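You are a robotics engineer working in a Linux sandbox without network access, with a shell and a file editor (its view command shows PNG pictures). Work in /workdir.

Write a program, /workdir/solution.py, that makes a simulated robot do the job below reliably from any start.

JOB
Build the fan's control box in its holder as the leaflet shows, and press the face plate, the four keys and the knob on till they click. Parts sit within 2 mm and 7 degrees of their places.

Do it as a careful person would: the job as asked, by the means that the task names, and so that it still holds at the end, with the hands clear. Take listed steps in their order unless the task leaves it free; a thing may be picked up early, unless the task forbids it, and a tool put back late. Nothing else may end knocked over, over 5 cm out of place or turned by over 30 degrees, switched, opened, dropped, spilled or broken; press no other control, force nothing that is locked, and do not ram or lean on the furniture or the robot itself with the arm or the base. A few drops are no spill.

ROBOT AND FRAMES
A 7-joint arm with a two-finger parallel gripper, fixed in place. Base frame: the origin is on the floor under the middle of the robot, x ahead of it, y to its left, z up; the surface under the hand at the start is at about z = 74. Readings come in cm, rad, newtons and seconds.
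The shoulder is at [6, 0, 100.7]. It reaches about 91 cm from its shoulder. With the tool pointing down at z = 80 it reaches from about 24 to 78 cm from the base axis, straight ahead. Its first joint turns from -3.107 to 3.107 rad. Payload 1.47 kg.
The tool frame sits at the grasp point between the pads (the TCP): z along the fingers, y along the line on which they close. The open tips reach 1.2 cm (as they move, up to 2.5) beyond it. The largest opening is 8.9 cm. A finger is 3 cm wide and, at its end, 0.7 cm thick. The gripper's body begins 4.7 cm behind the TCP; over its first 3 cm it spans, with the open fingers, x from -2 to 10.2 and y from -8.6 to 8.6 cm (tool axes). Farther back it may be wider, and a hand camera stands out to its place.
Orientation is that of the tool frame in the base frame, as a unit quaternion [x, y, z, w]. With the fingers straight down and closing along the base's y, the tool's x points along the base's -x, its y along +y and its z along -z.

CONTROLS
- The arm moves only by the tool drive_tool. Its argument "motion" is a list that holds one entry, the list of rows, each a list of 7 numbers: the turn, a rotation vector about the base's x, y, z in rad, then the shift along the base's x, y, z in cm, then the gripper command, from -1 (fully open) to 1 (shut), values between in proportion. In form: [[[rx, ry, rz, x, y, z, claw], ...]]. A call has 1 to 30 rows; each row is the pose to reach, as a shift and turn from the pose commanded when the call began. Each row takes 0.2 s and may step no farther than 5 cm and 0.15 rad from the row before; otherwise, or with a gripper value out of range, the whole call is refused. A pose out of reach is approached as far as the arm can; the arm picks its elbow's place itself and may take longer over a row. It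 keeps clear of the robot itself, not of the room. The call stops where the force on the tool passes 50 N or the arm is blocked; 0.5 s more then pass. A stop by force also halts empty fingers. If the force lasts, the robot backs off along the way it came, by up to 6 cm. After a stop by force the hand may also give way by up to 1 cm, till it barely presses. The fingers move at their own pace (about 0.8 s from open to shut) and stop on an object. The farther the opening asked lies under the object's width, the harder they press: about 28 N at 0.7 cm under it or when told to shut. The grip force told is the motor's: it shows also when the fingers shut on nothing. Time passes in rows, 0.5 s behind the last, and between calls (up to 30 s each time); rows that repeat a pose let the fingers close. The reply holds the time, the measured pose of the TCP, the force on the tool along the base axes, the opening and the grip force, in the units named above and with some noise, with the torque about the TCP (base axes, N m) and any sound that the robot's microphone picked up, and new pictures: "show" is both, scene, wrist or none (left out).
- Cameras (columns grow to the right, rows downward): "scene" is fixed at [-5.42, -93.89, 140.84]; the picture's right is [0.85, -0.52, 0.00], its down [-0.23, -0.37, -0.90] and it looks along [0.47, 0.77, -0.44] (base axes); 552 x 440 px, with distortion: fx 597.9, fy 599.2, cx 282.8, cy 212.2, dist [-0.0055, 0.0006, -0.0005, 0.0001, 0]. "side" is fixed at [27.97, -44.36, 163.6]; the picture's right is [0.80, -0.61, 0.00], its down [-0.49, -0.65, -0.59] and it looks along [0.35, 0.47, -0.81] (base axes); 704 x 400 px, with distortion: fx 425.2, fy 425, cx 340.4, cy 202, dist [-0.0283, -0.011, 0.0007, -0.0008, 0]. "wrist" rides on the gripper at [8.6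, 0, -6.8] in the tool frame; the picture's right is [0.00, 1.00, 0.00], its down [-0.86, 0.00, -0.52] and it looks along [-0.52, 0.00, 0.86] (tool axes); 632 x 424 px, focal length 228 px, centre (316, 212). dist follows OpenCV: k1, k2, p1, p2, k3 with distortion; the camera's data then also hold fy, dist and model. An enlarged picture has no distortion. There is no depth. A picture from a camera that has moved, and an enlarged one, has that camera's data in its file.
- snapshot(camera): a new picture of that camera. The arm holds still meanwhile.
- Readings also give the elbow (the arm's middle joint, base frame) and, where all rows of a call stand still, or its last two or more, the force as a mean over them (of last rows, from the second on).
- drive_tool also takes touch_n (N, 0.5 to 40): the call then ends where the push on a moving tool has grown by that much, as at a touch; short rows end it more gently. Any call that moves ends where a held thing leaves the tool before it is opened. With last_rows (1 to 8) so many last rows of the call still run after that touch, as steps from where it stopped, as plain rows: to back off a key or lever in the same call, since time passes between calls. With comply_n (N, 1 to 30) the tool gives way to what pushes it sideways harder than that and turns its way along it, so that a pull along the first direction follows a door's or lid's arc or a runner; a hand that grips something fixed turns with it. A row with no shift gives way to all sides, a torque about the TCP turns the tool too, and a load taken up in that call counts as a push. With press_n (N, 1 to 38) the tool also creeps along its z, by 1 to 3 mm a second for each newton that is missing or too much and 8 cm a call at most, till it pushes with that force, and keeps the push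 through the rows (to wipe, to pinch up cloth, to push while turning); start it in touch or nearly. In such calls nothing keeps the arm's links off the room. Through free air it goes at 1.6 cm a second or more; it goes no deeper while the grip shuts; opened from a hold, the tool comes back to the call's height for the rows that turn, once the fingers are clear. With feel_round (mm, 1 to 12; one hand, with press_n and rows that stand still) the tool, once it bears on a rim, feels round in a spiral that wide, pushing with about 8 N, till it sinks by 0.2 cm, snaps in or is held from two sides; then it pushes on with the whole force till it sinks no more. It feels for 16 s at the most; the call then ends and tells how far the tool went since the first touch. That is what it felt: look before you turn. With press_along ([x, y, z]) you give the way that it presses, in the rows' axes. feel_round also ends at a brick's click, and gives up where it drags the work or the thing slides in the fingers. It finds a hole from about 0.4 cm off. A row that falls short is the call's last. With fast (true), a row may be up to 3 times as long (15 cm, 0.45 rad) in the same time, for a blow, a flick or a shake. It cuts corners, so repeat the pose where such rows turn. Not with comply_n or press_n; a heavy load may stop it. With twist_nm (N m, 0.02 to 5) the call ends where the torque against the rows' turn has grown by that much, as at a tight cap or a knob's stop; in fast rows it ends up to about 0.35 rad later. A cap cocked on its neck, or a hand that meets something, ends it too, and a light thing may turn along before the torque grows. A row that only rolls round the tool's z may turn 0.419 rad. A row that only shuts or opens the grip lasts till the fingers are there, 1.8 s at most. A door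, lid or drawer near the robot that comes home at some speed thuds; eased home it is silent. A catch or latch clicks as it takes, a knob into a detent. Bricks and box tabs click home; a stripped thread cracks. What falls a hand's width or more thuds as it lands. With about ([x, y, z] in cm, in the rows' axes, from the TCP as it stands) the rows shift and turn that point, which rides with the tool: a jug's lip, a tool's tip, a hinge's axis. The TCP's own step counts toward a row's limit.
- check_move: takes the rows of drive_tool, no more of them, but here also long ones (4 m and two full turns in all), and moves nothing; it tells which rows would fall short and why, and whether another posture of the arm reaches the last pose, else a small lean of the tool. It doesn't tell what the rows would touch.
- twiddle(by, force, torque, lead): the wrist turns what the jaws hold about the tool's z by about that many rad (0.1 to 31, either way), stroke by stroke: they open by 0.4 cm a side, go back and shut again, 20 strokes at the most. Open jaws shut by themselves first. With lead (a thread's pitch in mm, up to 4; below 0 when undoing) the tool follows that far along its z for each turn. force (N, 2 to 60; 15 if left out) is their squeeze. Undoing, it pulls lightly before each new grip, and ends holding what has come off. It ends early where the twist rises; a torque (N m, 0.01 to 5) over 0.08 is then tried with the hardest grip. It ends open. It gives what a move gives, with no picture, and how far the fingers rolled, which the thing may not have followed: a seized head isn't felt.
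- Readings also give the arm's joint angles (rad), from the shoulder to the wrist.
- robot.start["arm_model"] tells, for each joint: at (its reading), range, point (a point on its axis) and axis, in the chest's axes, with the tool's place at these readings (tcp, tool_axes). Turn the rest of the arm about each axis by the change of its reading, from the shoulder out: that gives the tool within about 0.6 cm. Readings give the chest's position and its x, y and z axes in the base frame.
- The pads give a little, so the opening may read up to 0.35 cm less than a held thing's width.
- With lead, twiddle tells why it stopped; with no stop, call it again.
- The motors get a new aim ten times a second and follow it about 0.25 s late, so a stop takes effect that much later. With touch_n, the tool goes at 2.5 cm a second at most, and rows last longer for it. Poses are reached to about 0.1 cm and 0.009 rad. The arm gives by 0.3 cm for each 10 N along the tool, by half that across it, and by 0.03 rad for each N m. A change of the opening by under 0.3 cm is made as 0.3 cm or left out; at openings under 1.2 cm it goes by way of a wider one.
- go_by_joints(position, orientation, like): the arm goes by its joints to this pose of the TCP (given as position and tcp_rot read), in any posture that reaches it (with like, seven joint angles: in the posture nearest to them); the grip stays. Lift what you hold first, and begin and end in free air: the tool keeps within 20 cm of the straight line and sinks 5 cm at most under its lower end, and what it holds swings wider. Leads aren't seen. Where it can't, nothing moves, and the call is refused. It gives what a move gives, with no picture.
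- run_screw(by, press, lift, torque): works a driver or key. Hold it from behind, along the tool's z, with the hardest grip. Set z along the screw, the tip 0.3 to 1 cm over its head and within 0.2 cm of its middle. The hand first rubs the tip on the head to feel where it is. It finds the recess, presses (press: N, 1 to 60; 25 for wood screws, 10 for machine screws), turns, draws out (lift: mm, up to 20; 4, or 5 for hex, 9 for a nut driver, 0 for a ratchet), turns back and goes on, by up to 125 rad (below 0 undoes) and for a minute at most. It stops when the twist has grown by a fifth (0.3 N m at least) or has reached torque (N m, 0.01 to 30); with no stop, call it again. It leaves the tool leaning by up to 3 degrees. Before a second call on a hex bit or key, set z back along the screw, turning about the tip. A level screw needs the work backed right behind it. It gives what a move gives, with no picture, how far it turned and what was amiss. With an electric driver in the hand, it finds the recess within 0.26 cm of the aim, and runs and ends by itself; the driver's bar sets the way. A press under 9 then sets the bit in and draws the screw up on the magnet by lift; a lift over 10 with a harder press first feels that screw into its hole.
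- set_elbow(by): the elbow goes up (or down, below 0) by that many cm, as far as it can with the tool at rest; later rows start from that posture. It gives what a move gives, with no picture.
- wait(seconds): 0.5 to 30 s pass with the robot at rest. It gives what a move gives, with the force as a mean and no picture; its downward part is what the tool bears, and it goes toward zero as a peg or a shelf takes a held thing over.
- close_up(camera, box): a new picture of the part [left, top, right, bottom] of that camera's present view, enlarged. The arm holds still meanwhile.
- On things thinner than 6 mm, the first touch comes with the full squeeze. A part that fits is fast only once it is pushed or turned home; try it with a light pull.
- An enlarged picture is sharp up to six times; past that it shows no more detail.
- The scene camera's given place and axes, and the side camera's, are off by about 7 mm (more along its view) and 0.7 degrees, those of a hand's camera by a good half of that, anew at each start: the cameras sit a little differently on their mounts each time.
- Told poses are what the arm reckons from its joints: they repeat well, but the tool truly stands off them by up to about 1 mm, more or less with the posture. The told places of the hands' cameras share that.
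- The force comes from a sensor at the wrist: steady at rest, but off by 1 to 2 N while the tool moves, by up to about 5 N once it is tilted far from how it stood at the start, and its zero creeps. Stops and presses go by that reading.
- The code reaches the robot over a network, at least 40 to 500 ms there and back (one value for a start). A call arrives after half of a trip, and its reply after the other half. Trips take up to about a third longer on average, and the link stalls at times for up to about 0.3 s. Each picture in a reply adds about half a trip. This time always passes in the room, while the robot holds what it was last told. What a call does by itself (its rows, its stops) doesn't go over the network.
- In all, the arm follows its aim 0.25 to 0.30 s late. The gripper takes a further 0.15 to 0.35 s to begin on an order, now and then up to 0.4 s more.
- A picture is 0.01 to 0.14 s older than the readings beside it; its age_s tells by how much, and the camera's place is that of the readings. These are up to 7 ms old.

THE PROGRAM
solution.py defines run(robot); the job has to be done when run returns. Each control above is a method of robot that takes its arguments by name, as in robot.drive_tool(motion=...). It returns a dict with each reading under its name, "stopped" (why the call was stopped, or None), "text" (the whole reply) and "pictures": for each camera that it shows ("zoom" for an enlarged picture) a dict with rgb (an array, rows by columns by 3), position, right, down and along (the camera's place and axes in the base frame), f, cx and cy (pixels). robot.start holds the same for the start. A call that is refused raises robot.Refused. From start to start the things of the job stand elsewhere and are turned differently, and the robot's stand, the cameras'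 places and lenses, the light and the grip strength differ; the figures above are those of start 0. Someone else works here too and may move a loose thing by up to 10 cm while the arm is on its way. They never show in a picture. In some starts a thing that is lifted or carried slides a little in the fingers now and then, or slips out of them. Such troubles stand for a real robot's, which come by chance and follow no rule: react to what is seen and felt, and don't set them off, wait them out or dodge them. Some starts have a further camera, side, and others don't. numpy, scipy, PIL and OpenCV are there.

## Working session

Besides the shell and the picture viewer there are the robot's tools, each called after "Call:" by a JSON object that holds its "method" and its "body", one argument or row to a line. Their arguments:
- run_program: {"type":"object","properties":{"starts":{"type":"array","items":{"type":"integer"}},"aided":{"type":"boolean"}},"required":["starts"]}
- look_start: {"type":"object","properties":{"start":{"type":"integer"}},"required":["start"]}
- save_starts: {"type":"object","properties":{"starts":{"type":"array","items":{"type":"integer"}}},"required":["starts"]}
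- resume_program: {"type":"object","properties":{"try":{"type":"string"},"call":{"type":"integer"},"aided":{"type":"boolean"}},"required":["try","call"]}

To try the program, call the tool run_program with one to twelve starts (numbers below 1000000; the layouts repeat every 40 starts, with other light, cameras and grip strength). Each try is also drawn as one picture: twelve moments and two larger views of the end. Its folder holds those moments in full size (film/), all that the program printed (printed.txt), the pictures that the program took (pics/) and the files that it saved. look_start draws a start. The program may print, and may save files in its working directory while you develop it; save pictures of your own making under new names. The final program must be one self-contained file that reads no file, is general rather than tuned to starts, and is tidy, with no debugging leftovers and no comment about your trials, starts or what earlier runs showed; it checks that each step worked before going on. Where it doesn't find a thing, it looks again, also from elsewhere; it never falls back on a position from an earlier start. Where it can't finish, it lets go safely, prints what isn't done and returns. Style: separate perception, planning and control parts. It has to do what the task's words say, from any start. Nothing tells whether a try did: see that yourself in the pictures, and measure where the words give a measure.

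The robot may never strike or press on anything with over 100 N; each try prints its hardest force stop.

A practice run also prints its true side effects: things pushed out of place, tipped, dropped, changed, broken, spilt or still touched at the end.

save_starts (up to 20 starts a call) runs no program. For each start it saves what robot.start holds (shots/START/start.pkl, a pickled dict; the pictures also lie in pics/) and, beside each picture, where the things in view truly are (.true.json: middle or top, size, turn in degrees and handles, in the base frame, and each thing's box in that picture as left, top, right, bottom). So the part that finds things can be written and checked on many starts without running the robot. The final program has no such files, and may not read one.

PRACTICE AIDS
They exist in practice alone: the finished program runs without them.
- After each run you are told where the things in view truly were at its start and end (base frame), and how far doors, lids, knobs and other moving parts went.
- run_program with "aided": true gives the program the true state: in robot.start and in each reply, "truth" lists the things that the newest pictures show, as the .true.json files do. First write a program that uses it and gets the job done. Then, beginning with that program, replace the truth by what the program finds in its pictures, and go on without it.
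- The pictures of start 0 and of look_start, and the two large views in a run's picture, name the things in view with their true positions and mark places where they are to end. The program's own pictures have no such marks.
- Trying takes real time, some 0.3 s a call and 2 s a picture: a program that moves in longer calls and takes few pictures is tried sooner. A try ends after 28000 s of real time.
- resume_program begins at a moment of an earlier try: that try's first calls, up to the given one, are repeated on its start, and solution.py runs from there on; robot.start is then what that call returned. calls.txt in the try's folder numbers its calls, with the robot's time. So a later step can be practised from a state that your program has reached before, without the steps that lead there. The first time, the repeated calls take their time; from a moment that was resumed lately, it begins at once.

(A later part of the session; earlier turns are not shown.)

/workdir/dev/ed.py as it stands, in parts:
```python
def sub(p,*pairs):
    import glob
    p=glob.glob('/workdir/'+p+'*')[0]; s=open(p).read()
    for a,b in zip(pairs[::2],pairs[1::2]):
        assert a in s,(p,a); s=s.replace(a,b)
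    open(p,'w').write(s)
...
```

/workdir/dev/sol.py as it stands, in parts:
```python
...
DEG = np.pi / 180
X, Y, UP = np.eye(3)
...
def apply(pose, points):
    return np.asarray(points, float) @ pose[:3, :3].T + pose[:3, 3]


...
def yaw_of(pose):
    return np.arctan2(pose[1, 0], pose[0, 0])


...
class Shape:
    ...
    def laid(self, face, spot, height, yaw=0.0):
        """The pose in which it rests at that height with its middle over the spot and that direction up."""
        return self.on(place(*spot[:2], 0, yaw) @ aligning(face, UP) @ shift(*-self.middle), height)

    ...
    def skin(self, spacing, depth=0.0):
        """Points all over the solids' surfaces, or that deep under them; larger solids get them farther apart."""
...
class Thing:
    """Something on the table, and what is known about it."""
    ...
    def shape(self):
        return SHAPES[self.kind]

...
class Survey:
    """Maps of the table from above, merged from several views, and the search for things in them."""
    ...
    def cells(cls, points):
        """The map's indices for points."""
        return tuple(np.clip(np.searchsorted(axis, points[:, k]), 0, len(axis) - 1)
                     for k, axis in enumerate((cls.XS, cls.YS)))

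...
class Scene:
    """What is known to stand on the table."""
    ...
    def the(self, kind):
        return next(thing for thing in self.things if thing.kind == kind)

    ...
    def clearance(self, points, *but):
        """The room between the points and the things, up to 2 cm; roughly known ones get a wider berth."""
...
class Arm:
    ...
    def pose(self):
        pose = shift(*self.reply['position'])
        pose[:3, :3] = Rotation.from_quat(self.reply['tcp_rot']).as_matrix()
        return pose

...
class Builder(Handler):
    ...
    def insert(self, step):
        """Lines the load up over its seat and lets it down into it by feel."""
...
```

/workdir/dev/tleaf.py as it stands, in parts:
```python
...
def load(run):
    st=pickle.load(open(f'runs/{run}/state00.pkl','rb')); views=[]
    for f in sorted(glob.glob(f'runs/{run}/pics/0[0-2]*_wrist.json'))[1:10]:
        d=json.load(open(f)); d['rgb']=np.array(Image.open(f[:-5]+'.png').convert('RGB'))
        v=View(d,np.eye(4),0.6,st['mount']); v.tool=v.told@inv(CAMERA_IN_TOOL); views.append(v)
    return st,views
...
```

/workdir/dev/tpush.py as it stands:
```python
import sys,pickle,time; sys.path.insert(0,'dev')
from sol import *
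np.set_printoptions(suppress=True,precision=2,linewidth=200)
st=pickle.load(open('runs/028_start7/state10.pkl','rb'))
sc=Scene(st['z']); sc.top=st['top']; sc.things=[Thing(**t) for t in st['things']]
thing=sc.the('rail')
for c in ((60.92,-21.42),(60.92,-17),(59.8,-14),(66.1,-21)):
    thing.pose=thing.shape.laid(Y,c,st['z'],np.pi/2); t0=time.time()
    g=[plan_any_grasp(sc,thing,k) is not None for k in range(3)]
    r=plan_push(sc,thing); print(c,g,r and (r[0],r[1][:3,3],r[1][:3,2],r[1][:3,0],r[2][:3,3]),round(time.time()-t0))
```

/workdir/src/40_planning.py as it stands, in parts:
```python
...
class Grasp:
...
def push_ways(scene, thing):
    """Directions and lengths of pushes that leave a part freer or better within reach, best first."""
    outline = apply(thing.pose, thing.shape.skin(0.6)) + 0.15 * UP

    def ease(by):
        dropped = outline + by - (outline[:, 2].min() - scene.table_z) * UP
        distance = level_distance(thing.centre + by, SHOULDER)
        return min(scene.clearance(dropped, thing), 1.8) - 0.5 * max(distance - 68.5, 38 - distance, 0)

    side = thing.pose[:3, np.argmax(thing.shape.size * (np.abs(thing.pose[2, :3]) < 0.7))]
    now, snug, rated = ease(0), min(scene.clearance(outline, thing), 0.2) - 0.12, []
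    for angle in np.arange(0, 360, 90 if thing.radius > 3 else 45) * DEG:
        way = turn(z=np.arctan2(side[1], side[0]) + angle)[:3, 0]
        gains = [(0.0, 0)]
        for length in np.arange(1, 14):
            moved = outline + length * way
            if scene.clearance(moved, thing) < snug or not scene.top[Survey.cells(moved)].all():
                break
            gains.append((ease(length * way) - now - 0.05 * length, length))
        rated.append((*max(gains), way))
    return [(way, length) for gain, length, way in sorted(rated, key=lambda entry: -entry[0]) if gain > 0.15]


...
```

```bash
cd /workdir; cat src/20_fitting.py | sed -n 1,400p
```

```text
# ======================================================================================
# Perception: pictures, and fitting the models to their edges
# ======================================================================================

EDGE_SPACING = 5.0      # pixels between the points at which an edge is looked for


class View:
    """A picture of the wrist camera.  mount is how the camera sits off its told place."""

    def __init__(self, picture, tool, gap, mount):
        self.rgb = np.asarray(picture['rgb'])
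        self.f = picture['f']
        self.centre = np.array([picture['cx'], picture['cy']])
        self.size = np.array(self.rgb.shape[1::-1])
        self.told = shift(*picture['position'])
        axes = np.column_stack([picture['right'], picture['down'], picture['along']])
        self.told[:3, :3] = Rotation.from_matrix(axes).as_matrix()
        self.tool, self.gap = tool, gap
        self.hand = hand_shape(round(gap, 1))
        self.mount = mount
        self.cache = {}

    @property
    def camera(self):
        return self.told @ self.mount

    def in_hand(self):
        """The same picture, with the tool frame as its world."""
        view = copy.copy(self)
        view.told, view.tool = inv(self.tool) @ self.told, np.eye(4)
        return view

    def pixels(self, points):
        """Where points given in the camera's frame show."""
        return self.centre + self.f * points[..., :2] / np.maximum(points[..., 2:], 0.5)

    def project(self, points):
        return self.pixels(apply(inv(self.camera), points))

    def pixel_size(self, point):
        return max(apply(inv(self.camera), point)[2], 8.0) / self.f

    def gradients(self, blur):
        if blur not in self.cache:
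            tone = cv2.GaussianBlur(np.sqrt(self.rgb.astype(np.float32) + 4), (0, 0), blur)
            gain = blur / 8
            self.cache[blur] = cv2.Sobel(tone, -1, 1, 0, scale=gain), cv2.Sobel(tone, -1, 0, 1, scale=gain)
        return self.cache[blur]

    def edge_maps(self, scale):
        """For eight directions, how clearly each pixel of the shrunk picture lies on such an edge."""
        if ('maps', scale) not in self.cache:
            small = cv2.resize(np.sqrt(self.rgb.astype(np.float32) + 4), None, fx=1 / scale, fy=1 / scale,
                               interpolation=cv2.INTER_AREA)
            small = cv2.GaussianBlur(small, (0, 0), 0.8)
            gx, gy = cv2.Sobel(small, -1, 1, 0, scale=1 / 8), cv2.Sobel(small, -1, 0, 1, scale=1 / 8)
            across = [np.linalg.norm(gx * np.float32(np.cos(a)) + gy * np.float32(np.sin(a)), axis=2)
                      for a in np.arange(8) * np.pi / 8]
            maps = [np.maximum(across[k] - across[(k + 4) % 8], 0) for k in range(8)]
            self.cache['maps', scale] = np.array([m / (m + 0.25) for m in maps])
        return self.cache['maps', scale]


def visible_edges(view, shape, pose, others=(), spacing=EDGE_SPACING):
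    """Points along the shape's visible edges: in its frame, in the picture, their edges' normals and numbers."""
    to_camera = inv(view.camera) @ pose
    eye = inv(to_camera)[:3, 3]
    edges = shape.edges(eye)
    ends = view.pixels(apply(to_camera, edges))
    run = ends[:, 1] - ends[:, 0]
    length = np.linalg.norm(run, axis=1) + 1e-9
    total = np.cumsum(np.minimum(length, 1500))
    marks = np.arange(spacing / 2, total[-1], spacing)
    which = np.searchsorted(total, marks)
    part = ((total[which] - marks) / np.minimum(length, 1500)[which])[:, None]
    points = edges[which, 0] * part + edges[which, 1] * (1 - part)
    normals = run[which][:, ::-1] * (-1, 1) / length[which, None]
    spots = view.pixels(apply(to_camera, points))
    keep = np.flatnonzero(((spots > 4) & (spots < view.size - 5)).all(1))
    keep = keep[~shape.hides(eye, points[keep])]
    if shape is not view.hand:
        others = [(view.hand, view.tool), *others]
    for other, where in others:
        to_other = inv(where) @ pose
        keep = keep[~other.hides(apply(to_other, eye), apply(to_other, points[keep]))]
    return points[keep], spots[keep], normals[keep], which[keep]


def balanced(normals):
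    """Shares for edge points that give the few across a long thing a say against the many along it."""
    bins = np.round(np.arctan2(normals[:, 1], normals[:, 0]) / (np.pi / 8)).astype(int) % 8
    counts = np.bincount(bins, minlength=8)
    shares = (counts + (np.roll(counts, 1) + np.roll(counts, -1)) / 2 + 3)[bins] ** -0.6
    return bins, shares / shares.sum()


@dataclass
class Matches:
    """Model points of one view, with the picture's edges found next to them."""
    view: View
    points: np.ndarray
    spots: np.ndarray
    normals: np.ndarray
    weights: np.ndarray
    shares: np.ndarray      # of all model points, found or not
    clarity: np.ndarray
    tried: int

    def misses(self, to_camera):
        return ((self.view.pixels(apply(to_camera, self.points)) - self.spots) * self.normals).sum(1)


def match_edges(view, shape, pose, others, radius):
    """Looks across each visible model edge, radius pixels either way, for the picture's edge."""
    points, spots, normals, edges = visible_edges(view, shape, pose, others)
    if len(points) == 0:
        return Matches(view, points, spots, normals, *np.zeros((3, 0)), 0)
    steps = np.arange(-radius - 1, radius + 2)
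    grid = (spots[:, None] + steps[:, None] * normals[:, None]).astype(np.float32)
    gx, gy = (cv2.remap(g, grid, None, cv2.INTER_LINEAR) for g in view.gradients(1.1))
    nx, ny = normals[:, 0, None, None], normals[:, 1, None, None]
    across = np.linalg.norm(gx * nx + gy * ny, axis=2)
    along = np.linalg.norm(gx * ny - gy * nx, axis=2)[:, 1:-1]
    here = across[:, 1:-1]
    peaks = (here >= across[:, :-2]) & (here > across[:, 2:]) & (here > 0.07) & (here > 1.5 * along)
    merit = peaks * np.sqrt(here) * np.exp(-2 * (steps[1:-1] / (radius + 1)) ** 2)
    rows, best = np.arange(len(points)), merit.argmax(1)
    left, top, right = (across[rows, best + k] for k in range(3))
    offset = steps[best + 1] + 0.5 * (left - right) / np.minimum(left - 2 * top + right, -1e-9)
    found = merit[rows, best] > 0
    # The points of an edge share their errors, so each edge counts as about one measurement.
    noise = 0.4 + 0.012 / view.pixel_size(apply(pose, shape.middle))
    clarity = np.minimum(top / 0.3, 1)
    weights = clarity * min(1.5 * len(set(edges)), 30) / len(points) / noise ** 2
    return Matches(view, points[found], (spots + offset[:, None] * normals)[found], normals[found],
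                   weights[found], balanced(normals)[1][found], clarity[found], len(points))


def solve(misses, weights, start, sigma, tolerance):
    """Robust least squares for misses(x), with x expected within sigma of zero."""
    base = misses(start)
    slopes = np.column_stack([(misses(start + 1e-5 * axis) - base) / 1e-5 for axis in np.eye(len(start))])
    prior = 1 / np.square(sigma)
    step = np.zeros(len(start))
    for round_ in range(7):
        width = tolerance * (2 if round_ < 2 else 1)
        trust = weights / (1 + ((base + slopes @ step) / width) ** 2) ** 2
        step = -np.linalg.solve(slopes.T @ (slopes * trust[:, None]) + np.diag(prior),
                                slopes.T @ (trust * base) + prior * start)
    return start + step


@dataclass
class Fit:
    pose: np.ndarray
    support: float      # the share of the model's edges that the pictures confirm, in the worst view
    strength: float     # the same over all views, with faint edges counting less
    detail: float       # the length of the edges that there are to see

    @property
    def merit(self):
        """For choosing between poses: one that shows fewer edges fits more easily."""
        return self.strength + 0.15 * np.log(self.detail)


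def assess(shape, pose, views, others=()):
    shares, strengths, detail = [], [], 1.0
    for view in views:
        pixel = view.pixel_size(apply(pose, shape.middle))
        allowed = 1.0 + 0.02 / pixel
        found = match_edges(view, shape, pose, others, int(allowed) + 2)
        detail += found.tried * EDGE_SPACING * pixel / len(views)
        if found.tried >= 12:
            close = np.abs(found.misses(inv(view.camera) @ pose)) < allowed
            shares.append(found.shares[close].sum())
            strengths.append((found.shares * found.clarity)[close].sum())
    return Fit(pose, min(shares, default=0.0), np.mean(strengths or [0.0]), detail)


def refine(shape, pose, views, sigma, others=(), reach=0.15, expected=None, pivot=None):
    """Fits the pose to the edges within reach (cm) of it; sigma is its spread about the expected pose."""
    expected = pose if expected is None else expected
    pivot = shape.middle if pivot is None else pivot
    state = np.r_[apply(pose, pivot) - apply(expected, pivot), rotation_of(pose @ inv(expected))]
    for share in (1, 0.7, 0.5, 0.3, 0.2, 0.15):
        radii = [int(np.clip(share * reach / view.pixel_size(apply(pose, shape.middle)), 3, 30)) for view in views]
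        found = [match_edges(view, shape, pose, others, radius) for view, radius in zip(views, radii)]
        if sum(len(m.points) for m in found) < 8:
            break
        to_cameras = [inv(view.camera) for view in views]

        def misses(x):
            moved = nudged(expected, x, pivot)
            return np.concatenate([m.misses(to_camera @ moved) for m, to_camera in zip(found, to_cameras)])

        tolerance = np.concatenate([np.full(len(m.points), 0.4 * radius) for m, radius in zip(found, radii)])
        state = solve(misses, np.concatenate([m.weights for m in found]), state, sigma, tolerance)
        pose = nudged(expected, state, pivot)
    return assess(shape, pose, views, others)


def rate(shape, pose, moves, views, others, grain):
    """For each small shift of the pose, how well the shape's edges lie on the pictures', to about grain (cm)."""
    scores = []
    for view in views:
        scale = max(1, int(round(grain / view.pixel_size(apply(pose, shape.middle)))))
        points, spots, normals, _ = visible_edges(view, shape, pose, others, 3.0 * scale)
        if len(points) < 8:
            continue
        thin = slice(None, None, max(1, len(points) // 120))
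        world, spots, normals = apply(pose, points[thin]), spots[thin], normals[thin]
        slopes = np.stack([(view.project(world + 0.1 * axis) - spots) / 0.1 for axis in np.eye(3)], 1)
        maps = view.edge_maps(scale)
        at = ((spots[:, None] + 0.5 + moves @ slopes) / scale).astype(np.int32)
        bins, shares = balanced(normals)
        scores.append(shares @ maps[bins[:, None], np.clip(at[..., 1], 0, maps.shape[1] - 1),
                                    np.clip(at[..., 0], 0, maps.shape[2] - 1)])
    return np.mean(scores, 0) if scores else np.zeros(len(moves))


def scan(shape, poses, views, span, others=(), step=0.07):
    """Slides each pose over a level square of +-span; gives the best of each, best first."""
    line = np.arange(-round(span / step), round(span / step) + 1) * step
    moves = lattice(line, line, [0.0])
    ranked = []
    for pose in poses:
        scores = rate(shape, pose, moves, views, others, step)
        ranked.append((scores.max(), shift(*moves[scores.argmax()]) @ pose))
    return [pose for _, pose in sorted(ranked, key=lambda entry: -entry[0])]


# How far a pose may be off what is expected: shifts along x, y, z, then turns about them.
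FLAT = np.array([1, 1, 0.003, 0.0005, 0.0005, 0.3])         # it rests squarely at a known height
LEVEL = np.array([1, 1, 0.04, 0.001, 0.001, 0.3])           # the same, allowing for the arm's own error
FREE = np.array([1, 1, 0.3, 0.1, 0.1, 0.3])                 # it may lean on something
ARM_ERROR = np.array([0.05, 0.05, 0.05, 0.002, 0.002, 0.002])   # only the arm's own error
UNCALIBRATED = np.array([1, 1, 1, 0.015, 0.015, 0.3])       # the camera's own place is still unknown
GRIPPED = np.array([0.08, 0.04, 0.003, 0.002, 0.002, 0.005])  # in the tool frame: just grasped
SLID = np.array([0.15, 0.03, 0.15, 0.003, 0.04, 0.005])      # in the tool frame: it may have slid


def calibrate(holder_views, holder_poses, hand_views):
    """The camera's mount and the holder's fit that agree best with all views of holder and fingers."""
    holder = SHAPES['holder']
    start = place(*holder_poses[0][:3, 3], yaw_of(holder_poses[0]))
    # The unknowns: the mount, the holder's pose, and the arm's own small error in each view of the holder.
    sigma = np.array([0.4, 0.4, 1.0, 0.008, 0.008, 0.008, 2, 2, 2, 0.001, 0.001, 0.1]
                     + [0.02, 0.02, 0.015, 0.0005, 0.0005, 0.0005] * len(holder_views))

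    def unpack(x):
        pose = nudged(start, x[6:12], holder.middle)
        seen = [nudged(pose, error, holder.middle) for error in x[12:].reshape(-1, 6)]
        return shift(*x[:3]) @ turn(*x[3:6]), pose, seen

    def adjust(state, poses, on_hand, tolerances):
        on_holder = [match_edges(view, holder, pose, (), 3) for view, pose in zip(holder_views, poses)]

        def misses(x):
            mount, _, seen = unpack(x)
            return np.concatenate([m.misses(inv(m.view.told @ mount) @ pose) for m, pose in zip(on_holder, seen)]
                                  + [m.misses(inv(m.view.told @ mount)) for m in on_hand])

        for tolerance in tolerances:
            state = solve(misses, np.concatenate([m.weights for m in on_holder + on_hand]), state, sigma, tolerance)
        for view in holder_views + hand_views:
            view.mount = unpack(state)[0]
        return state

    def fingers(view):
        view = view.in_hand()
        view.hand = finger_edges(view.gap)
        rough = scan(view.hand, [shift(z=z) for z in np.arange(-3, 4) * 0.1], [view], 0.5, step=0.04)[0]
        options = []
        for gap in view.gap + np.arange(-4, 5) * 0.04:
            view.hand = finger_edges(gap)
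            options.append((refine(view.hand, rough, [view], UNCALIBRATED, reach=0.08), view.hand))
        fit, view.hand = max(options, key=lambda option: option[0].strength)
        return match_edges(view, view.hand, fit.pose, (), 2)

    state = adjust(np.zeros(len(sigma)), holder_poses, [], (60, 20, 6, 2))
    on_hand = [fingers(view) for view in hand_views]
    for tolerances in ((20, 6, 2), (1.5,), (1.5,)):
        state = adjust(state, unpack(state)[2], on_hand, tolerances)
    mount, pose, _ = unpack(state)
    return mount, assess(holder, pose, holder_views)
```

```bash
cd /workdir; cat src/30_survey.py; cat > /tmp/l.py <<'E'
import sys,pickle; sys.path.insert(0,'dev')
from sol import *
np.set_printoptions(suppress=True,precision=2,linewidth=200)
st=pickle.load(open('runs/028_start7/state10.pkl','rb'))
for t in st['things']:
    t=Thing(**t)
    if t.pose is not None and not t.built_in: print(t.name, t.pose[:3,3], round(yaw_of(t.pose)/DEG))
E
python3 /tmp/l.py
```

```text
# ======================================================================================
# Perception: finding the things on the table by their colour and size
# ======================================================================================

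def chroma(rgb):
    """Per pixel: red and blue against green (as logarithms), and the brightness."""
    smooth = cv2.GaussianBlur(rgb.astype(np.float32), (0, 0), 0.8) + 3
    logs = np.log(smooth)
    return logs[..., 0] - logs[..., 1], logs[..., 2] - logs[..., 1], smooth.max(2)


def table_colour(views):
    """The chroma of the green table top, which serves as the white balance."""
    red, blue, bright = np.concatenate([np.reshape(chroma(view.rgb[::3, ::3]), (3, -1)) for view in views], 1)
    green = (red < -0.06) & (blue < -0.05) & (blue > -0.45) & (bright > 50)
    return np.median(red[green]), np.median(blue[green])


def tints(view, table):
    """For each material, how much each pixel looks like it (0 to 1)."""
    red, blue, bright = chroma(view.rgb)
    red, blue = red - table[0], blue - table[1]

    def near(r, b, inner, outer):
        return ramp(np.hypot(red - r, blue - b), outer, inner)

    green = near(0, 0, 0.08, 0.15)
    lit = bright[green > 0.9]
    level = np.percentile(lit, 60) if len(lit) > 2000 else 125.0
    backdrop = cv2.resize(np.where(green > 0.5, bright, np.minimum(bright, level)), None, fx=0.25, fy=0.25)
    backdrop = cv2.resize(cv2.medianBlur(backdrop.clip(0, 255).astype(np.uint8), 15), tuple(view.size))
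    grey = near(0.18, 0.16, 0.09, 0.15)
    black = np.maximum(ramp(bright / np.maximum(backdrop, 0.4 * level), 0.7, 0.5),
                       grey * ramp(bright / level, 0.85, 0.65)) * near(0.1, 0.1, 0.25, 0.35)
    light = ramp(bright / level, 0.3, 0.5)
    return {
        'table': green * (1 - black),
        'any': 1 - green * (1 - black),
        'glare': ramp(bright, 235, 250),
        'black': black,
        'metal': np.maximum(grey, black),
        'steel': grey * light,
        'white': near(0.19, 0.15, 0.1, 0.16) * ramp(bright / np.maximum(backdrop, 1), 0.9, 1.25),
        'cream': near(0.24, 0.03, 0.08, 0.14) * light,
        'paper': near(0.22, 0.08, 0.12, 0.18) * light,
        'grey': near(0.1, 0.24, 0.07, 0.14) * light,
        'wood': near(0.4, -0.17, 0.12, 0.2),
        'rack': ramp(red, 0.15, 0.25) * ramp(blue, -0.02, -0.1),
        'red': ramp(red, 0.45, 0.7) * ramp(blue, -0.2, -0.05),
        'orange': ramp(red, 0.45, 0.6) * ramp(blue, -0.15, -0.3),
        'yellow': ramp(blue, -0.25, -0.4) * ramp(red, 0.55, 0.42),
        'blue': ramp(blue - red, 0.3, 0.5) * ramp(blue, 0.25, 0.4),
    }


def cover(mask, view, points):
    """Clears the mask where the convex hull of the points shows."""
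    local = apply(inv(view.camera), points)
    if (local[:, 2] > 0.5).sum() >= 3:
        spots = np.clip(view.pixels(local[local[:, 2] > 0.5]), -5000, 5000)
        cv2.fillConvexPoly(mask, cv2.convexHull(spots.astype(np.int32)), 0)


class Survey:
    """Maps of the table from above, merged from several views, and the search for things in them."""

    CELL = 0.25
    XS, YS = np.arange(16, 104, CELL), np.arange(-64, 76, CELL)

    def __init__(self, views, table, table_z, leaflet=None):
        self.views, self.table_z = views, table_z
        self.weights = [self.open_part(view, leaflet) * self.steepness(view) for view in views]
        self.tints = [{tint: (255 * weight * share).astype(np.uint8) for tint, share in tints(view, table).items()}
                      for view, weight in zip(views, self.weights)]
        self.grid = np.stack(np.meshgrid(self.XS, self.YS, [0.0], indexing='ij'), -1)[:, :, 0]
        self.layers = {}
        self.top = self.table_top()
        self.free = self.top.copy()
        if leaflet is not None:
            self.claim(SHAPES['leaflet'], leaflet, 0.8)

    @staticmethod
    def steepness(view):
        """How much each pixel counts: the more, the more nearly it looks straight down."""
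        spots = np.stack(np.meshgrid(*(np.arange(n) for n in view.size)), -1)
        rays = np.dstack([(spots - view.centre) / view.f, np.ones(spots.shape[:2])]) @ view.camera[:3, :3].T
        return ((np.minimum(rays[..., 2], 0) ** 2 / (rays ** 2).sum(-1)) ** 2).astype(np.float32)

    @staticmethod
    def open_part(view, leaflet):
        mask = np.ones(view.rgb.shape[:2], np.float32)
        for low, high in view.hand.fingers:
            cover(mask, view, apply(view.tool, corners(low - 0.25, high + 0.25)))
        cover(mask, view, apply(view.tool, corners((-2, -9, -5.5), (2.2, 9, -4.0))))
        if leaflet is not None:
            face = [(x, 0.51 * z, z) for x in (-21.8, 21.8) for z in np.linspace(0, 26.5, 12)]
            cover(mask, view, apply(leaflet, face + [(x, 16, 0) for x in (-21.8, 21.8)]))
        return mask

    def spread(self, pictures, height):
        """The sum of one picture for each view, as they fall on the map at that height."""
        cells = np.array([[0, self.CELL, self.XS[0]], [self.CELL, 0, self.YS[0]], [0, 0, self.table_z + height], [0, 0, 1]])
        total = 0
        for view, picture in zip(self.views, pictures):
            lens = np.array([[view.f, 0, view.centre[0], 0], [0, view.f, view.centre[1], 0], [0, 0, 1, 0]])
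            total += cv2.warpPerspective(picture.astype(np.float32), lens @ inv(view.camera) @ cells,
                                         (len(self.YS), len(self.XS)), flags=cv2.INTER_LINEAR | cv2.WARP_INVERSE_MAP)
        return total

    def layer(self, tint, height):
        if (tint, height) not in self.layers:
            self.layers[tint, height] = (self.spread([maps[tint] for maps in self.tints], height) / 255
                                         / (self.spread(self.weights, height) + 0.01))
        return self.layers[tint, height]

    def table_top(self):
        """The cells that lie well inside the green table top."""
        green = (cv2.GaussianBlur(self.layer('table', 0), (0, 0), 0.5 / self.CELL) > 0.6).astype(np.uint8)
        green = cv2.morphologyEx(green, cv2.MORPH_OPEN, np.ones((9, 9), np.uint8))
        outlines = cv2.findContours(green, cv2.RETR_EXTERNAL, cv2.CHAIN_APPROX_SIMPLE)[0]
        large = [outline for outline in outlines if cv2.contourArea(outline) * self.CELL ** 2 > 150]
        top = np.zeros(green.shape, np.float32)
        if large:
            cv2.fillConvexPoly(top, cv2.convexHull(np.concatenate(large)), 1)
        return cv2.erode(top, np.ones((21, 21), np.uint8), borderValue=0)

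    def mean_over(self, layer, length, width, yaw, band=None):
        """The layer's mean over a rectangle (a disc if yaw is None), or over a band round it."""
        half = int((np.hypot(length, width) / 2 + (band[1] if band else 0) * 1.5) / self.CELL) + 1
        x, y = np.mgrid[-half:half + 1, -half:half + 1] * self.CELL
        if yaw is None:
            beyond = np.hypot(x, y) - length / 2
        else:
            c, s = np.cos(yaw), np.sin(yaw)
            beyond = np.maximum(np.abs(x * c + y * s) - length / 2, np.abs(y * c - x * s) - width / 2)
        kernel = (beyond > band[0]) & (beyond <= band[1]) if band else ramp(beyond, self.CELL / 2, -self.CELL / 2)
        return cv2.filter2D(layer, -1, (kernel / kernel.sum()).astype(np.float32))

    def peaks(self, scores, yaws, count, least, apart=(1.5, 1.5)):
        """The best places in score maps, one map for each yaw: a list of (score, pose)."""
        best, which = np.max(scores, 0) * self.free, np.argmax(scores, 0)
        found = []
        while len(found) < count and best.max() > least:
            i, j = np.unravel_index(best.argmax(), best.shape)
            pose = place(self.XS[i], self.YS[j], self.table_z, yaws[which[i, j]] or 0.0)
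            found.append((best[i, j], pose))
            best[(np.abs(apply(inv(pose), self.grid)[..., :2]) < apart).all(-1)] = 0
        return found

    def patches(self, tint, height, length, width=None, count=3, least=0.25, blind=0.0):
        """Places of a rectangle (a disc without width) of a tint; blind is the share for just not being table."""
        layer = (1 - blind) * self.layer(tint, height) + blind * self.layer('any', height)
        yaws = [None] if width is None else list(np.arange(0, 180, 5 if length > 5 else 15) * DEG)
        width = width or length
        scores = [self.mean_over(layer, length, width, yaw) - self.mean_over(layer, length, width, yaw, (0.4, 1.1))
                  for yaw in yaws]
        return self.peaks(scores, yaws, count, least, (max(length, 1.5), max(width, 1.5)))

    def posts(self, count):
        """Places of upright stems: black all the way up, and thin."""
        layers = [self.layer('black', height) for height in (1.3, 2.2, 3.2)]
        inside = np.mean([self.mean_over(layer, 0.7, 0.7, None) for layer in layers], 0)
        around = np.mean([self.mean_over(layer, 1.0, 1.0, None, (0.5, 1.1)) for layer in layers], 0)
        return self.peaks([inside - around], [None], count, 0.25)

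    def leaflet(self):
        """The leaflet's pose, from its lower edge: paper behind it, none in front of it or beside it."""
        paper = self.layer('paper', 0)
        yaws = list(np.arange(-135, -44, 1.5) * DEG)
        scores = []
        for yaw in yaws:
            strip = self.mean_over(paper, 42, 2, yaw)
            behind = np.array([-np.sin(yaw), np.cos(yaw)]) / self.CELL
            front, back = (cv2.warpAffine(strip, np.float32([[1, 0, k * behind[1]], [0, 1, k * behind[0]]]),
                                          strip.shape[::-1]) for k in (1.2, -1.2))
            scores.append(back - front)
        found = self.peaks(scores, yaws, 1, 0.35)
        return found[0][1] if found else None

    def footprint(self, shape, pose, margin):
        local = apply(inv(pose), self.grid + apply(pose, shape.middle)[2] * UP)
        return ((local > shape.low - margin) & (local < shape.high + margin)).all(-1)

    @classmethod
    def cells(cls, points):
        """The map's indices for points."""
        return tuple(np.clip(np.searchsorted(axis, points[:, k]), 0, len(axis) - 1)
                     for k, axis in enumerate((cls.XS, cls.YS)))

    def claim(self, shape, pose, margin=None):
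        """Rules out a thing's footprint for the searches that follow; a tall thing smears farther on the map."""
        margin = 0.2 + 0.27 * np.ptp(apply(pose, shape.corners)[:, 2]) if margin is None else margin
        self.free[self.footprint(shape, pose, margin)] = 0

    def candidates(self, thing):
        """Likely poses of a thing that stands the right way up, best first."""
        length, width, height = thing.shape.size
        if thing.kind == 'stem':
            found = self.posts(3)
        elif thing.kind == 'lamp':
            found = self.patches('orange', 2.8, 0.8, least=0.15)
        elif thing.kind == 'key':
            found = self.patches(thing.tint, 1.3, 2.2)
        elif thing.symmetry == 0:
            found = self.patches('metal', 2.2 if thing.kind == 'timer' else 1.3, length)
        else:
            found = self.patches(thing.tint, 0.6 if height < 1 else 1.3, length, width, least=0.2)
        return [pose for _, pose in found]

    def fallen(self, thing, near, blind):
        """Likely poses of a thing that may lie on any face, best and nearest to a point first."""
        found = []
        for face in [UP, *TUMBLES.get(thing.kind, [])]:
            sizes = np.ptp(apply(thing.shape.laid(face, (0, 0), 0), thing.shape.corners), axis=0)
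            length, width = (1.2, 0.9) if thing.kind == 'lamp' and not blind else sorted(sizes[:2], reverse=True)
            tint = 'metal' if thing.kind == 'knob' else thing.tint
            for score, pose in self.patches(tint, round(0.75 * sizes[2], 1), length, max(width, 0.7), 4, 0.12, blind):
                yaw = yaw_of(pose) + (sizes[1] > sizes[0]) * np.pi / 2
                merit = score - 0.01 * level_distance(pose[:3, 3], near)
                found.append((merit, thing.shape.laid(face, pose[:3, 3], self.table_z, yaw)))
        poses = []
        for _, pose in sorted(found, key=lambda entry: -entry[0]):
            middle = apply(pose, thing.shape.middle)
            if all(level_distance(middle, apply(other, thing.shape.middle)) > 1.5 for other in poses):
                poses.append(pose)
        return poses[:4]
leaflet [81.   12.5  74.01] -88
holder [60.96  7.92 74.01] -90
contact rack [ 63.48 -17.57  74.01] -90
spare rack [ 56.98 -17.08  74.01] 90
rail [ 62.11 -21.45  74.29] -90
plate [65.14 34.01 74.01] -86
timer [50.7   4.99 74.01] -3
knob [43.4   3.98 74.01] 4
blue key [51.76 -1.17 74.01] 8
yellow key [ 68.66 -29.74  74.01] 155
white key [70.9   4.17 74.01] 24
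red key [39.33 -7.4  74.01] 44
lamp [ 69.31 -19.52  74.01] 0
block [72.39 -0.54 74.07] 90
```

```bash
cd /workdir; python3 - <<'E'
import sys; sys.path.insert(0,'dev')
from ed import *
sub('src/40_planning.py', "for length in np.arange(1, 14):", "for length in np.arange(1, 22):",
 "gains.append((ease(length * way) - now - 0.05 * length, length))", "gains.append((ease(length * way) - now - 0.035 * length, length))")
E
dev/build.sh; cat >> dev/tpush.py <<'E'
    print('   ', [(np.round(w,1),l) for w,l in push_ways(sc,thing)])
E
python3 dev/tpush.py
```

```text
(60.92, -21.42) [False, False, False] (0.0, array([ 59.92, -15.68,  76.96]), array([ 0.24, -0.09, -0.97]), array([0.97, 0.01, 0.24]), array([ 59.92, -29.08,  76.96])) 3
    [(array([-0., -1.,  0.]), np.int64(13))]
(60.92, -17) [False, False, False] (0.0, array([ 59.92, -11.31,  76.96]), array([ 0.25, -0.08, -0.97]), array([0.97, 0.01, 0.25]), array([ 59.92, -28.71,  76.96])) 3
    [(array([-0., -1.,  0.]), np.int64(17))]
(59.8, -14) [False, False, False] (0.0, array([59.8 , -7.45, 76.79]), array([ 0.25, -0.07, -0.97]), array([ 0.01,  1.  , -0.07]), array([ 59.8 , -27.85,  76.79])) 4
    [(array([-0., -1.,  0.]), np.int64(20))]
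(66.1, -21) [False, False, False] None 4
    [(array([ 1., -0.,  0.]), np.int64(1))]
```

```bash
cd /workdir; cat > /tmp/l.py <<'E'
import sys,pickle,time; sys.path.insert(0,'dev')
from sol import *
np.set_printoptions(suppress=True,precision=2,linewidth=200)
st=pickle.load(open('runs/028_start7/state10.pkl','rb'))
sc=Scene(st['z']); sc.top=st['top']; sc.things=[Thing(**t) for t in st['things']]
thing=sc.the('rail')
thing.pose=thing.shape.laid(Y,(66.1,-21),st['z'],np.pi/2)
outline = apply(thing.pose, thing.shape.skin(0.6)) + 0.15 * UP
for s in (1,-1):
  print([round(sc.clearance(outline+s*l*Y,thing),2) for l in range(22)], [int(sc.top[Survey.cells(outline+s*l*Y)].all()) for l in range(22)])
E
python3 /tmp/l.py
```

```text
[np.float64(0.19), np.float64(0.19), np.float64(0.19), np.float64(0.19), np.float64(0.19), np.float64(0.19), np.float64(0.19), np.float64(0.19), np.float64(0.19), np.float64(0.19), np.float64(0.19), np.float64(0.19), np.float64(0.19), np.float64(0.19), np.float64(-0.21), np.float64(-0.41), np.float64(-0.41), np.float64(-0.41), np.float64(-0.41), np.float64(-0.41), np.float64(-0.41), np.float64(-0.41)] [1, 1, 1, 1, 1, 1, 1, 1, 1, 1, 1, 1, 1, 1, 1, 1, 1, 1, 1, 1, 1, 1]
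[np.float64(0.19), np.float64(0.19), np.float64(0.19), np.float64(0.19), np.float64(0.19), np.float64(0.19), np.float64(0.15), np.float64(0.19), np.float64(0.12), np.float64(0.19), np.float64(0.18), np.float64(0.16), np.float64(0.26), np.float64(0.12), np.float64(0.39), np.float64(1.11), np.float64(1.99), 2.0, 2.0, 2.0, 2.0, 2.0] [1, 1, 1, 1, 1, 1, 1, 1, 1, 1, 1, 1, 1, 1, 1, 1, 1, 1, 1, 1, 1, 1]
```

```bash
cd /workdir; python3 - <<'E'
import sys; sys.path.insert(0,'dev')
from ed import *
sub('src/40_planning.py', "- 0.5 * max(distance - 68.5, 38 - distance, 0)", "- 0.25 * max(distance - 68.5, 38 - distance, 0)")
E
dev/build.sh; python3 dev/tpush.py | tail -2; python3 dev/trake.py | tail -5; cat > dev/drops.sh <<'E'
#!/bin/bash
cd /workdir; dev/build.sh dbg; echo "DROPS = ${1:-dict(case=.3,stem=.25,bar=.5,contact=.6,rail=1,timer=.5,lamp=.5,plate=.4,key=.3,knob=.5)}" >> solution.py; tail -1 solution.py
E
chmod +x dev/drops.sh; dev/drops.sh
```

```text
(66.1, -21) [False, False, False] None 6
    [(array([-0., -1.,  0.]), np.int64(16)), (array([ 1., -0.,  0.]), np.int64(1))]
-0.5 0 False (0.0, array([79.31, -8.63, 76.79]), array([ 0.42, -0.05, -0.91]), array([ 0.07,  1.  , -0.02]), array([76.91, -8.48, 76.79]))
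-0.8 8 False (0.0, array([79.4 , -0.65, 76.8 ]), array([ 0.26, -0.  , -0.97]), array([0.06, 1.  , 0.01]), array([78.  , -0.57, 76.8 ]))
-1 20 False (0.0, array([79.22, 11.34, 76.87]), array([ 0.26,  0.04, -0.97]), array([0.06, 1.  , 0.06]), array([74.83, 11.63, 76.87]))
0 -8 False (0.0, array([ 80.21, -16.66,  76.84]), array([ 0.25, -0.06, -0.97]), array([ 0.07,  1.  , -0.04]), array([ 73.82, -16.25,  76.84]))
3 -10 False (0.0, array([ 82.83, -18.63,  76.86]), array([ 0.41, -0.1 , -0.91]), array([ 0.08,  0.99, -0.07]), array([ 73.45, -18.03,  76.86]))
DROPS = dict(case=.3,stem=.25,bar=.5,contact=.6,rail=1,timer=.5,lamp=.5,plate=.4,key=.3,knob=.5)
```

Call:
{"method": "run_program", "body": {
  "starts": [0,10,12,13,14,16],
  "aided": true
}}

```text
start 0: the program ran to its end; ended at 2777 s after 1298 calls; force stops 0; side effects: none; picture: runs/029_start0/film.png
truly, at the start (base frame, cm): cream switch case middle [51.8, 29.6, 74.8], turned -86.0 degrees; black key stem middle [78.7, -6.0, 76.0], turned -19.0 degrees; black key stem middle [68.9, -12.3, 76.0], turned -54.0 degrees; black key stem middle [65.6, -24.5, 76.0], turned 41.0 degrees; black key stem middle [70.2, -28.1, 76.0], turned 124.0 degrees; orange pilot lamp middle [51.6, 4.9, 75.7], turned 81.0 degrees; steel latch bar middle [72.5, -0.7, 75.1], turned -89.0 degrees; copper speed contact middle [63.5, -9.0, 75.5], turned -90.0 degrees; copper speed contact middle [63.5, -12.0, 75.5], turned -90.0 degrees; copper speed contact middle [63.5, -15.0, 75.5], turned -90.0 degrees; brass contact rail middle [63.5, -22.3, 75.5], turned -90.0 degrees; clockwork timer middle [43.8, 1.9, 76.1], turned 119.0 degrees; grey face plate middle [69.2, 36.8, 74.8], turned -83.0 degrees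; red push key middle [63.6, -32.7, 74.7], turned -129.0 degrees; white push key middle [62.6, 22.6, 74.7], turned -154.0 degrees; yellow push key middle [52.8, -30.1, 74.7], turned -52.0 degrees
truly, at the end (base frame, cm): cream switch case middle [61.1, 8.0, 75.8], turned -90.0 degrees; black key stem middle [61.1, 12.1, 77.4], turned 90.0 degrees; black key stem middle [61.1, 9.7, 77.4], turned 91.0 degrees; black key stem middle [61.1, 14.5, 77.4], turned 91.0 degrees; black key stem middle [61.1, 7.3, 77.4], turned -89.0 degrees; orange pilot lamp middle [61.1, 5.4, 77.1], turned -110.0 degrees; steel latch bar middle [61.1, 11.0, 76.8], turned 90.0 degrees; copper speed contact middle [59.2, 9.7, 76.5], turned -90.0 degrees; copper speed contact middle [59.3, 7.4, 76.5], turned -90.0 degrees; copper speed contact middle [59.2, 12.1, 76.5], turned 90.0 degrees; brass contact rail middle [62.9, 10.9, 76.5], turned -90.0 degrees; clockwork timer middle [61.1, 2.2, 77.4], turned -130.0 degrees; grey face plate middle [61.1, 8.0, 77.5], turned -90.0 degrees; red push key middle [61.0, 14.6, 79.4], turned -90.0 degrees; white push key middle [61.1, 12.2, 79.5], turned -90.0 degrees; yellow push key middle [61.0, 9.8, 79.4], turned -90.0 degrees

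start 10: the program ran to its end; ended at 2032 s after 867 calls; force stops 0; side effects: none; picture: runs/029_start10/film.png
truly, at the start (base frame, cm): cream switch case middle [44.1, 0.2, 74.8], turned 108.0 degrees; black key stem middle [35.9, -12.0, 76.0], turned 145.0 degrees; black key stem middle [70.4, -20.0, 76.0], turned -161.0 degrees; black key stem middle [66.3, 0.8, 76.0], turned -70.0 degrees; black key stem middle [44.9, -17.2, 76.0], turned 94.0 degrees; orange pilot lamp middle [51.3, -12.2, 75.7], turned 109.0 degrees; steel latch bar middle [72.5, -10.5, 75.1], turned -90.0 degrees; copper speed contact middle [63.5, -19.0, 75.5], turned -90.0 degrees; copper speed contact middle [63.5, -22.0, 75.5], turned -90.0 degrees; copper speed contact middle [63.5, -25.0, 75.5], turned -90.0 degrees; brass contact rail middle [63.5, -32.3, 75.5], turned -90.0 degrees; clockwork timer middle [78.1, -3.4, 76.1], turned 143.0 degrees; grey face plate middle [67.6, 21.1, 74.8], turned 82.0 degrees; red push key middle [58.9, -14.6, 74.7], turned -152.0 degrees; white push key middle [73.5, -29.3, 74.7], turned -172.0 degrees; yellow push key middle [53.1, -8.6, 74.7], turned -99.0 degrees
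truly, at the end (base frame, cm): cream switch case middle [61.0, -2.0, 75.8], turned -90.0 degrees; black key stem middle [61.0, -0.3, 77.4], turned -90.0 degrees; black key stem middle [61.1, 2.2, 77.4], turned -91.0 degrees; black key stem middle [61.1, 4.6, 77.4], turned 0.0 degrees; black key stem middle [61.0, -2.6, 77.4], turned 180.0 degrees; orange pilot lamp middle [61.0, -4.5, 77.1], turned -146.0 degrees; steel latch bar middle [61.0, 0.9, 76.8], turned 90.0 degrees; copper speed contact middle [59.3, 2.1, 76.5], turned -90.0 degrees; copper speed contact middle [59.2, -2.7, 76.5], turned -90.0 degrees; copper speed contact middle [59.2, -0.3, 76.5], turned -90.0 degrees; brass contact rail middle [62.8, 1.0, 76.5], turned 90.0 degrees; clockwork timer middle [61.0, -7.9, 77.4], turned -146.0 degrees; grey face plate middle [61.0, -2.0, 77.5], turned -90.0 degrees; red push key middle [61.0, 4.6, 79.4], turned -90.0 degrees; white push key middle [61.1, 2.2, 79.5], turned 90.0 degrees; yellow push key middle [61.0, -0.2, 79.4], turned 90.0 degrees

start 12: the program ran to its end; ended at 3374 s after 1315 calls; force stops 0; side effects: none; picture: runs/029_start12/film.png
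truly, at the start (base frame, cm): cream switch case middle [34.6, 48.5, 74.8], turned 133.0 degrees; black key stem middle [61.4, 11.1, 76.0], turned -37.0 degrees; black key stem middle [45.5, 19.3, 76.0], turned 122.0 degrees; black key stem middle [47.2, 3.9, 76.0], turned 135.0 degrees; black key stem middle [47.5, 13.3, 76.0], turned 165.0 degrees; orange pilot lamp middle [43.2, -13.4, 75.7], turned -175.0 degrees; steel latch bar middle [72.6, 20.9, 74.2], turned -86.0 degrees; copper speed contact middle [58.5, 6.0, 75.5], turned -90.0 degrees; copper speed contact middle [58.5, 3.0, 75.5], turned -90.0 degrees; copper speed contact middle [58.5, 0.0, 75.5], turned -90.0 degrees; brass contact rail middle [58.5, -7.3, 75.5], turned -90.0 degrees; clockwork timer middle [70.7, 30.3, 76.1], turned -3.0 degrees; grey face plate middle [62.3, 58.6, 74.8], turned 77.0 degrees; red push key middle [62.5, -15.3, 74.7], turned -149.0 degrees; white push key middle [64.8, 3.4, 74.7], turned 2.0 degrees; yellow push key middle [40.5, -4.7, 74.7], turned -15.0 degrees
truly, at the end (base frame, cm): cream switch case middle [56.1, 23.1, 75.8], turned -90.0 degrees; black key stem middle [56.1, 29.7, 77.4], turned -90.0 degrees; black key stem middle [56.1, 24.9, 77.4], turned -180.0 degrees; black key stem middle [56.1, 22.4, 77.4], turned 180.0 degrees; black key stem middle [56.1, 27.2, 77.4], turned -90.0 degrees; orange pilot lamp middle [56.1, 20.5, 77.1], turned -60.0 degrees; steel latch bar middle [56.1, 26.1, 76.8], turned -90.0 degrees; copper speed contact middle [54.3, 22.4, 76.5], turned -90.0 degrees; copper speed contact middle [54.3, 27.2, 76.5], turned -90.0 degrees; copper speed contact middle [54.3, 24.9, 76.5], turned -90.0 degrees; brass contact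 rail middle [57.8, 26.1, 76.5], turned 90.0 degrees; clockwork timer middle [56.0, 17.2, 77.4], turned 44.0 degrees; grey face plate middle [56.1, 23.1, 77.5], turned -90.0 degrees; red push key middle [56.1, 29.7, 79.4], turned 90.0 degrees; white push key middle [56.1, 27.3, 79.4], turned 89.0 degrees; yellow push key middle [56.1, 24.9, 79.4], turned 90.0 degrees

start 13: the program ran to its end; ended at 3249 s after 1231 calls; force stops 0; side effects: none; picture: runs/029_start13/film.png
truly, at the start (base frame, cm): cream switch case middle [54.4, 37.2, 74.8], turned -90.0 degrees; black key stem middle [69.2, 20.7, 76.0], turned 94.0 degrees; black key stem middle [56.3, -11.2, 76.0], turned -156.0 degrees; black key stem middle [48.5, 1.1, 76.0], turned 12.0 degrees; black key stem middle [75.6, -15.8, 76.0], turned -91.0 degrees; orange pilot lamp middle [71.2, -24.3, 75.7], turned -178.0 degrees; steel latch bar middle [71.0, 11.9, 74.2], turned -63.0 degrees; copper speed contact middle [58.5, -4.0, 75.5], turned -90.0 degrees; copper speed contact middle [58.5, -7.0, 75.5], turned -90.0 degrees; copper speed contact middle [58.5, -10.0, 75.5], turned -90.0 degrees; brass contact rail middle [58.5, -17.3, 75.5], turned -90.0 degrees; clockwork timer middle [42.5, 21.5, 76.1], turned -147.0 degrees; grey face plate middle [70.9, 35.9, 74.8], turned 107.0 degrees; red push key middle [64.0, 14.5, 74.7], turned -150.0 degrees; white push key middle [44.3, 12.9, 74.7], turned -136.0 degrees; yellow push key middle [55.4, -26.1, 74.7], turned -59.0 degrees
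truly, at the end (base frame, cm): cream switch case middle [56.1, 12.9, 75.8], turned -90.0 degrees; black key stem middle [56.1, 14.8, 77.4], turned -180.0 degrees; black key stem middle [56.1, 12.3, 77.4], turned -91.0 degrees; black key stem middle [56.1, 19.6, 77.4], turned 90.0 degrees; black key stem middle [56.1, 17.2, 77.4], turned 0.0 degrees; orange pilot lamp middle [56.1, 10.4, 77.1], turned -76.0 degrees; steel latch bar middle [56.0, 16.0, 76.8], turned 90.0 degrees; copper speed contact middle [54.2, 12.4, 76.5], turned -90.0 degrees; copper speed contact middle [54.3, 14.7, 76.5], turned 90.0 degrees; brass contact rail middle [57.9, 15.9, 76.5], turned -90.0 degrees; clockwork timer middle [56.1, 7.1, 77.4], turned -88.0 degrees; grey face plate middle [56.1, 12.9, 77.5], turned -90.0 degrees; red push key middle [56.0, 19.5, 79.4], turned -90.0 degrees; white push key middle [56.0, 17.1, 79.4], turned 90.0 degrees; yellow push key middle [56.1, 14.7, 79.4], turned 90.0 degrees; blue push key middle [56.1, 12.3, 79.4], turned 90.0 degrees

start 14: the program ran to its end; ended at 1942 s after 912 calls; force stops 0; side effects: none; picture: runs/029_start14/film.png
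truly, at the start (base frame, cm): cream switch case middle [46.2, 5.1, 74.8], turned -121.0 degrees; black key stem middle [89.1, -17.1, 76.0], turned 63.0 degrees; black key stem middle [80.9, -0.3, 76.0], turned -17.0 degrees; black key stem middle [57.4, -22.1, 76.0], turned -59.0 degrees; black key stem middle [58.4, 12.3, 76.0], turned -55.0 degrees; orange pilot lamp middle [70.6, -19.5, 75.7], turned 117.0 degrees; steel latch bar middle [74.5, 6.5, 74.2], turned -104.0 degrees; copper speed contact middle [68.5, -9.0, 75.5], turned -90.0 degrees; copper speed contact middle [68.5, -12.0, 75.5], turned -90.0 degrees; copper speed contact middle [68.5, -15.0, 75.5], turned -90.0 degrees; brass contact rail middle [68.5, -22.3, 75.5], turned -90.0 degrees; clockwork timer middle [58.3, 6.8, 76.1], turned -58.0 degrees; grey face plate middle [70.9, 30.1, 74.8], turned -33.0 degrees; red push key middle [53.7, -36.7, 74.7], turned 51.0 degrees; white push key middle [73.9, -10.7, 74.7], turned -115.0 degrees; yellow push key middle [83.6, -19.7, 74.7], turned -106.0 degrees
truly, at the end (base frame, cm): cream switch case middle [66.1, 8.0, 75.8], turned -90.0 degrees; black key stem middle [66.1, 14.5, 77.4], turned 180.0 degrees; black key stem middle [66.1, 12.1, 77.4], turned 90.0 degrees; black key stem middle [66.1, 9.7, 77.4], turned 90.0 degrees; black key stem middle [66.1, 7.3, 77.4], turned 0.0 degrees; orange pilot lamp middle [66.0, 5.4, 77.1], turned -6.0 degrees; steel latch bar middle [66.2, 10.9, 76.8], turned 90.0 degrees; copper speed contact middle [64.3, 7.4, 76.5], turned -90.0 degrees; copper speed contact middle [64.3, 12.2, 76.5], turned 90.0 degrees; copper speed contact middle [64.3, 9.8, 76.5], turned -90.0 degrees; brass contact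 rail middle [71.0, -19.9, 74.2], turned -90.0 degrees; clockwork timer middle [66.1, 2.2, 77.4], turned 30.0 degrees; grey face plate middle [66.1, 8.0, 77.5], turned -90.0 degrees; red push key middle [66.1, 14.6, 79.4], turned 89.0 degrees; white push key middle [66.1, 12.2, 79.5], turned -91.0 degrees; yellow push key middle [66.1, 9.7, 79.5], turned 89.0 degrees
SKIP rail the rail cannot be grasped where it lies

start 16: the program ran to its end; ended at 2906 s after 1275 calls; force stops 0; side effects: none; picture: runs/029_start16/film.png
truly, at the start (base frame, cm): cream switch case middle [42.9, 43.4, 74.8], turned -63.0 degrees; black key stem middle [74.8, 27.6, 76.0], turned 158.0 degrees; black key stem middle [51.4, 15.2, 76.0], turned -130.0 degrees; black key stem middle [44.2, 21.7, 76.0], turned -102.0 degrees; black key stem middle [73.4, -14.2, 76.0], turned 1.0 degrees; orange pilot lamp middle [66.9, -20.5, 75.7], turned 121.0 degrees; steel latch bar middle [68.6, 7.7, 74.2], turned -90.0 degrees; copper speed contact middle [63.5, 1.0, 75.5], turned -90.0 degrees; copper speed contact middle [63.5, -2.0, 75.5], turned -90.0 degrees; copper speed contact middle [63.5, -5.0, 75.5], turned -90.0 degrees; brass contact rail middle [63.5, -12.3, 75.5], turned -90.0 degrees; clockwork timer middle [60.0, 33.7, 76.1], turned -39.0 degrees; grey face plate middle [61.2, 48.9, 74.8], turned 82.0 degrees; red push key middle [75.5, 7.0, 74.7], turned 126.0 degrees; white push key middle [49.7, 11.2, 74.7], turned 140.0 degrees; yellow push key middle [70.3, -8.7, 74.7], turned -12.0 degrees
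truly, at the end (base frame, cm): cream switch case middle [61.1, 18.0, 75.8], turned -90.0 degrees; black key stem middle [61.1, 24.5, 77.4], turned -90.0 degrees; black key stem middle [61.1, 22.1, 77.4], turned 0.0 degrees; black key stem middle [61.1, 17.3, 77.4], turned 0.0 degrees; black key stem middle [61.1, 19.7, 77.4], turned 90.0 degrees; orange pilot lamp middle [63.6, -25.7, 74.5], turned 150.0 degrees; steel latch bar middle [61.1, 21.0, 76.8], turned -90.0 degrees; copper speed contact middle [59.3, 19.7, 76.5], turned -90.0 degrees; copper speed contact middle [59.3, 22.1, 76.5], turned 90.0 degrees; copper speed contact middle [59.3, 17.3, 76.5], turned -90.0 degrees; brass contact rail middle [68.1, -6.3, 74.2], turned -99.0 degrees; clockwork timer middle [61.1, 12.2, 77.4], turned 15.0 degrees; grey face plate middle [61.1, 18.0, 77.5], turned -90.0 degrees; red push key middle [61.0, 24.6, 79.4], turned -90.0 degrees; white push key middle [61.0, 22.2, 79.4], turned 90.0 degrees; yellow push key middle [61.1, 19.8, 79.4], turned -90.0 degrees
SKIP rail the rail was not found
SKIP lamp the lamp cannot be grasped where it lies
```

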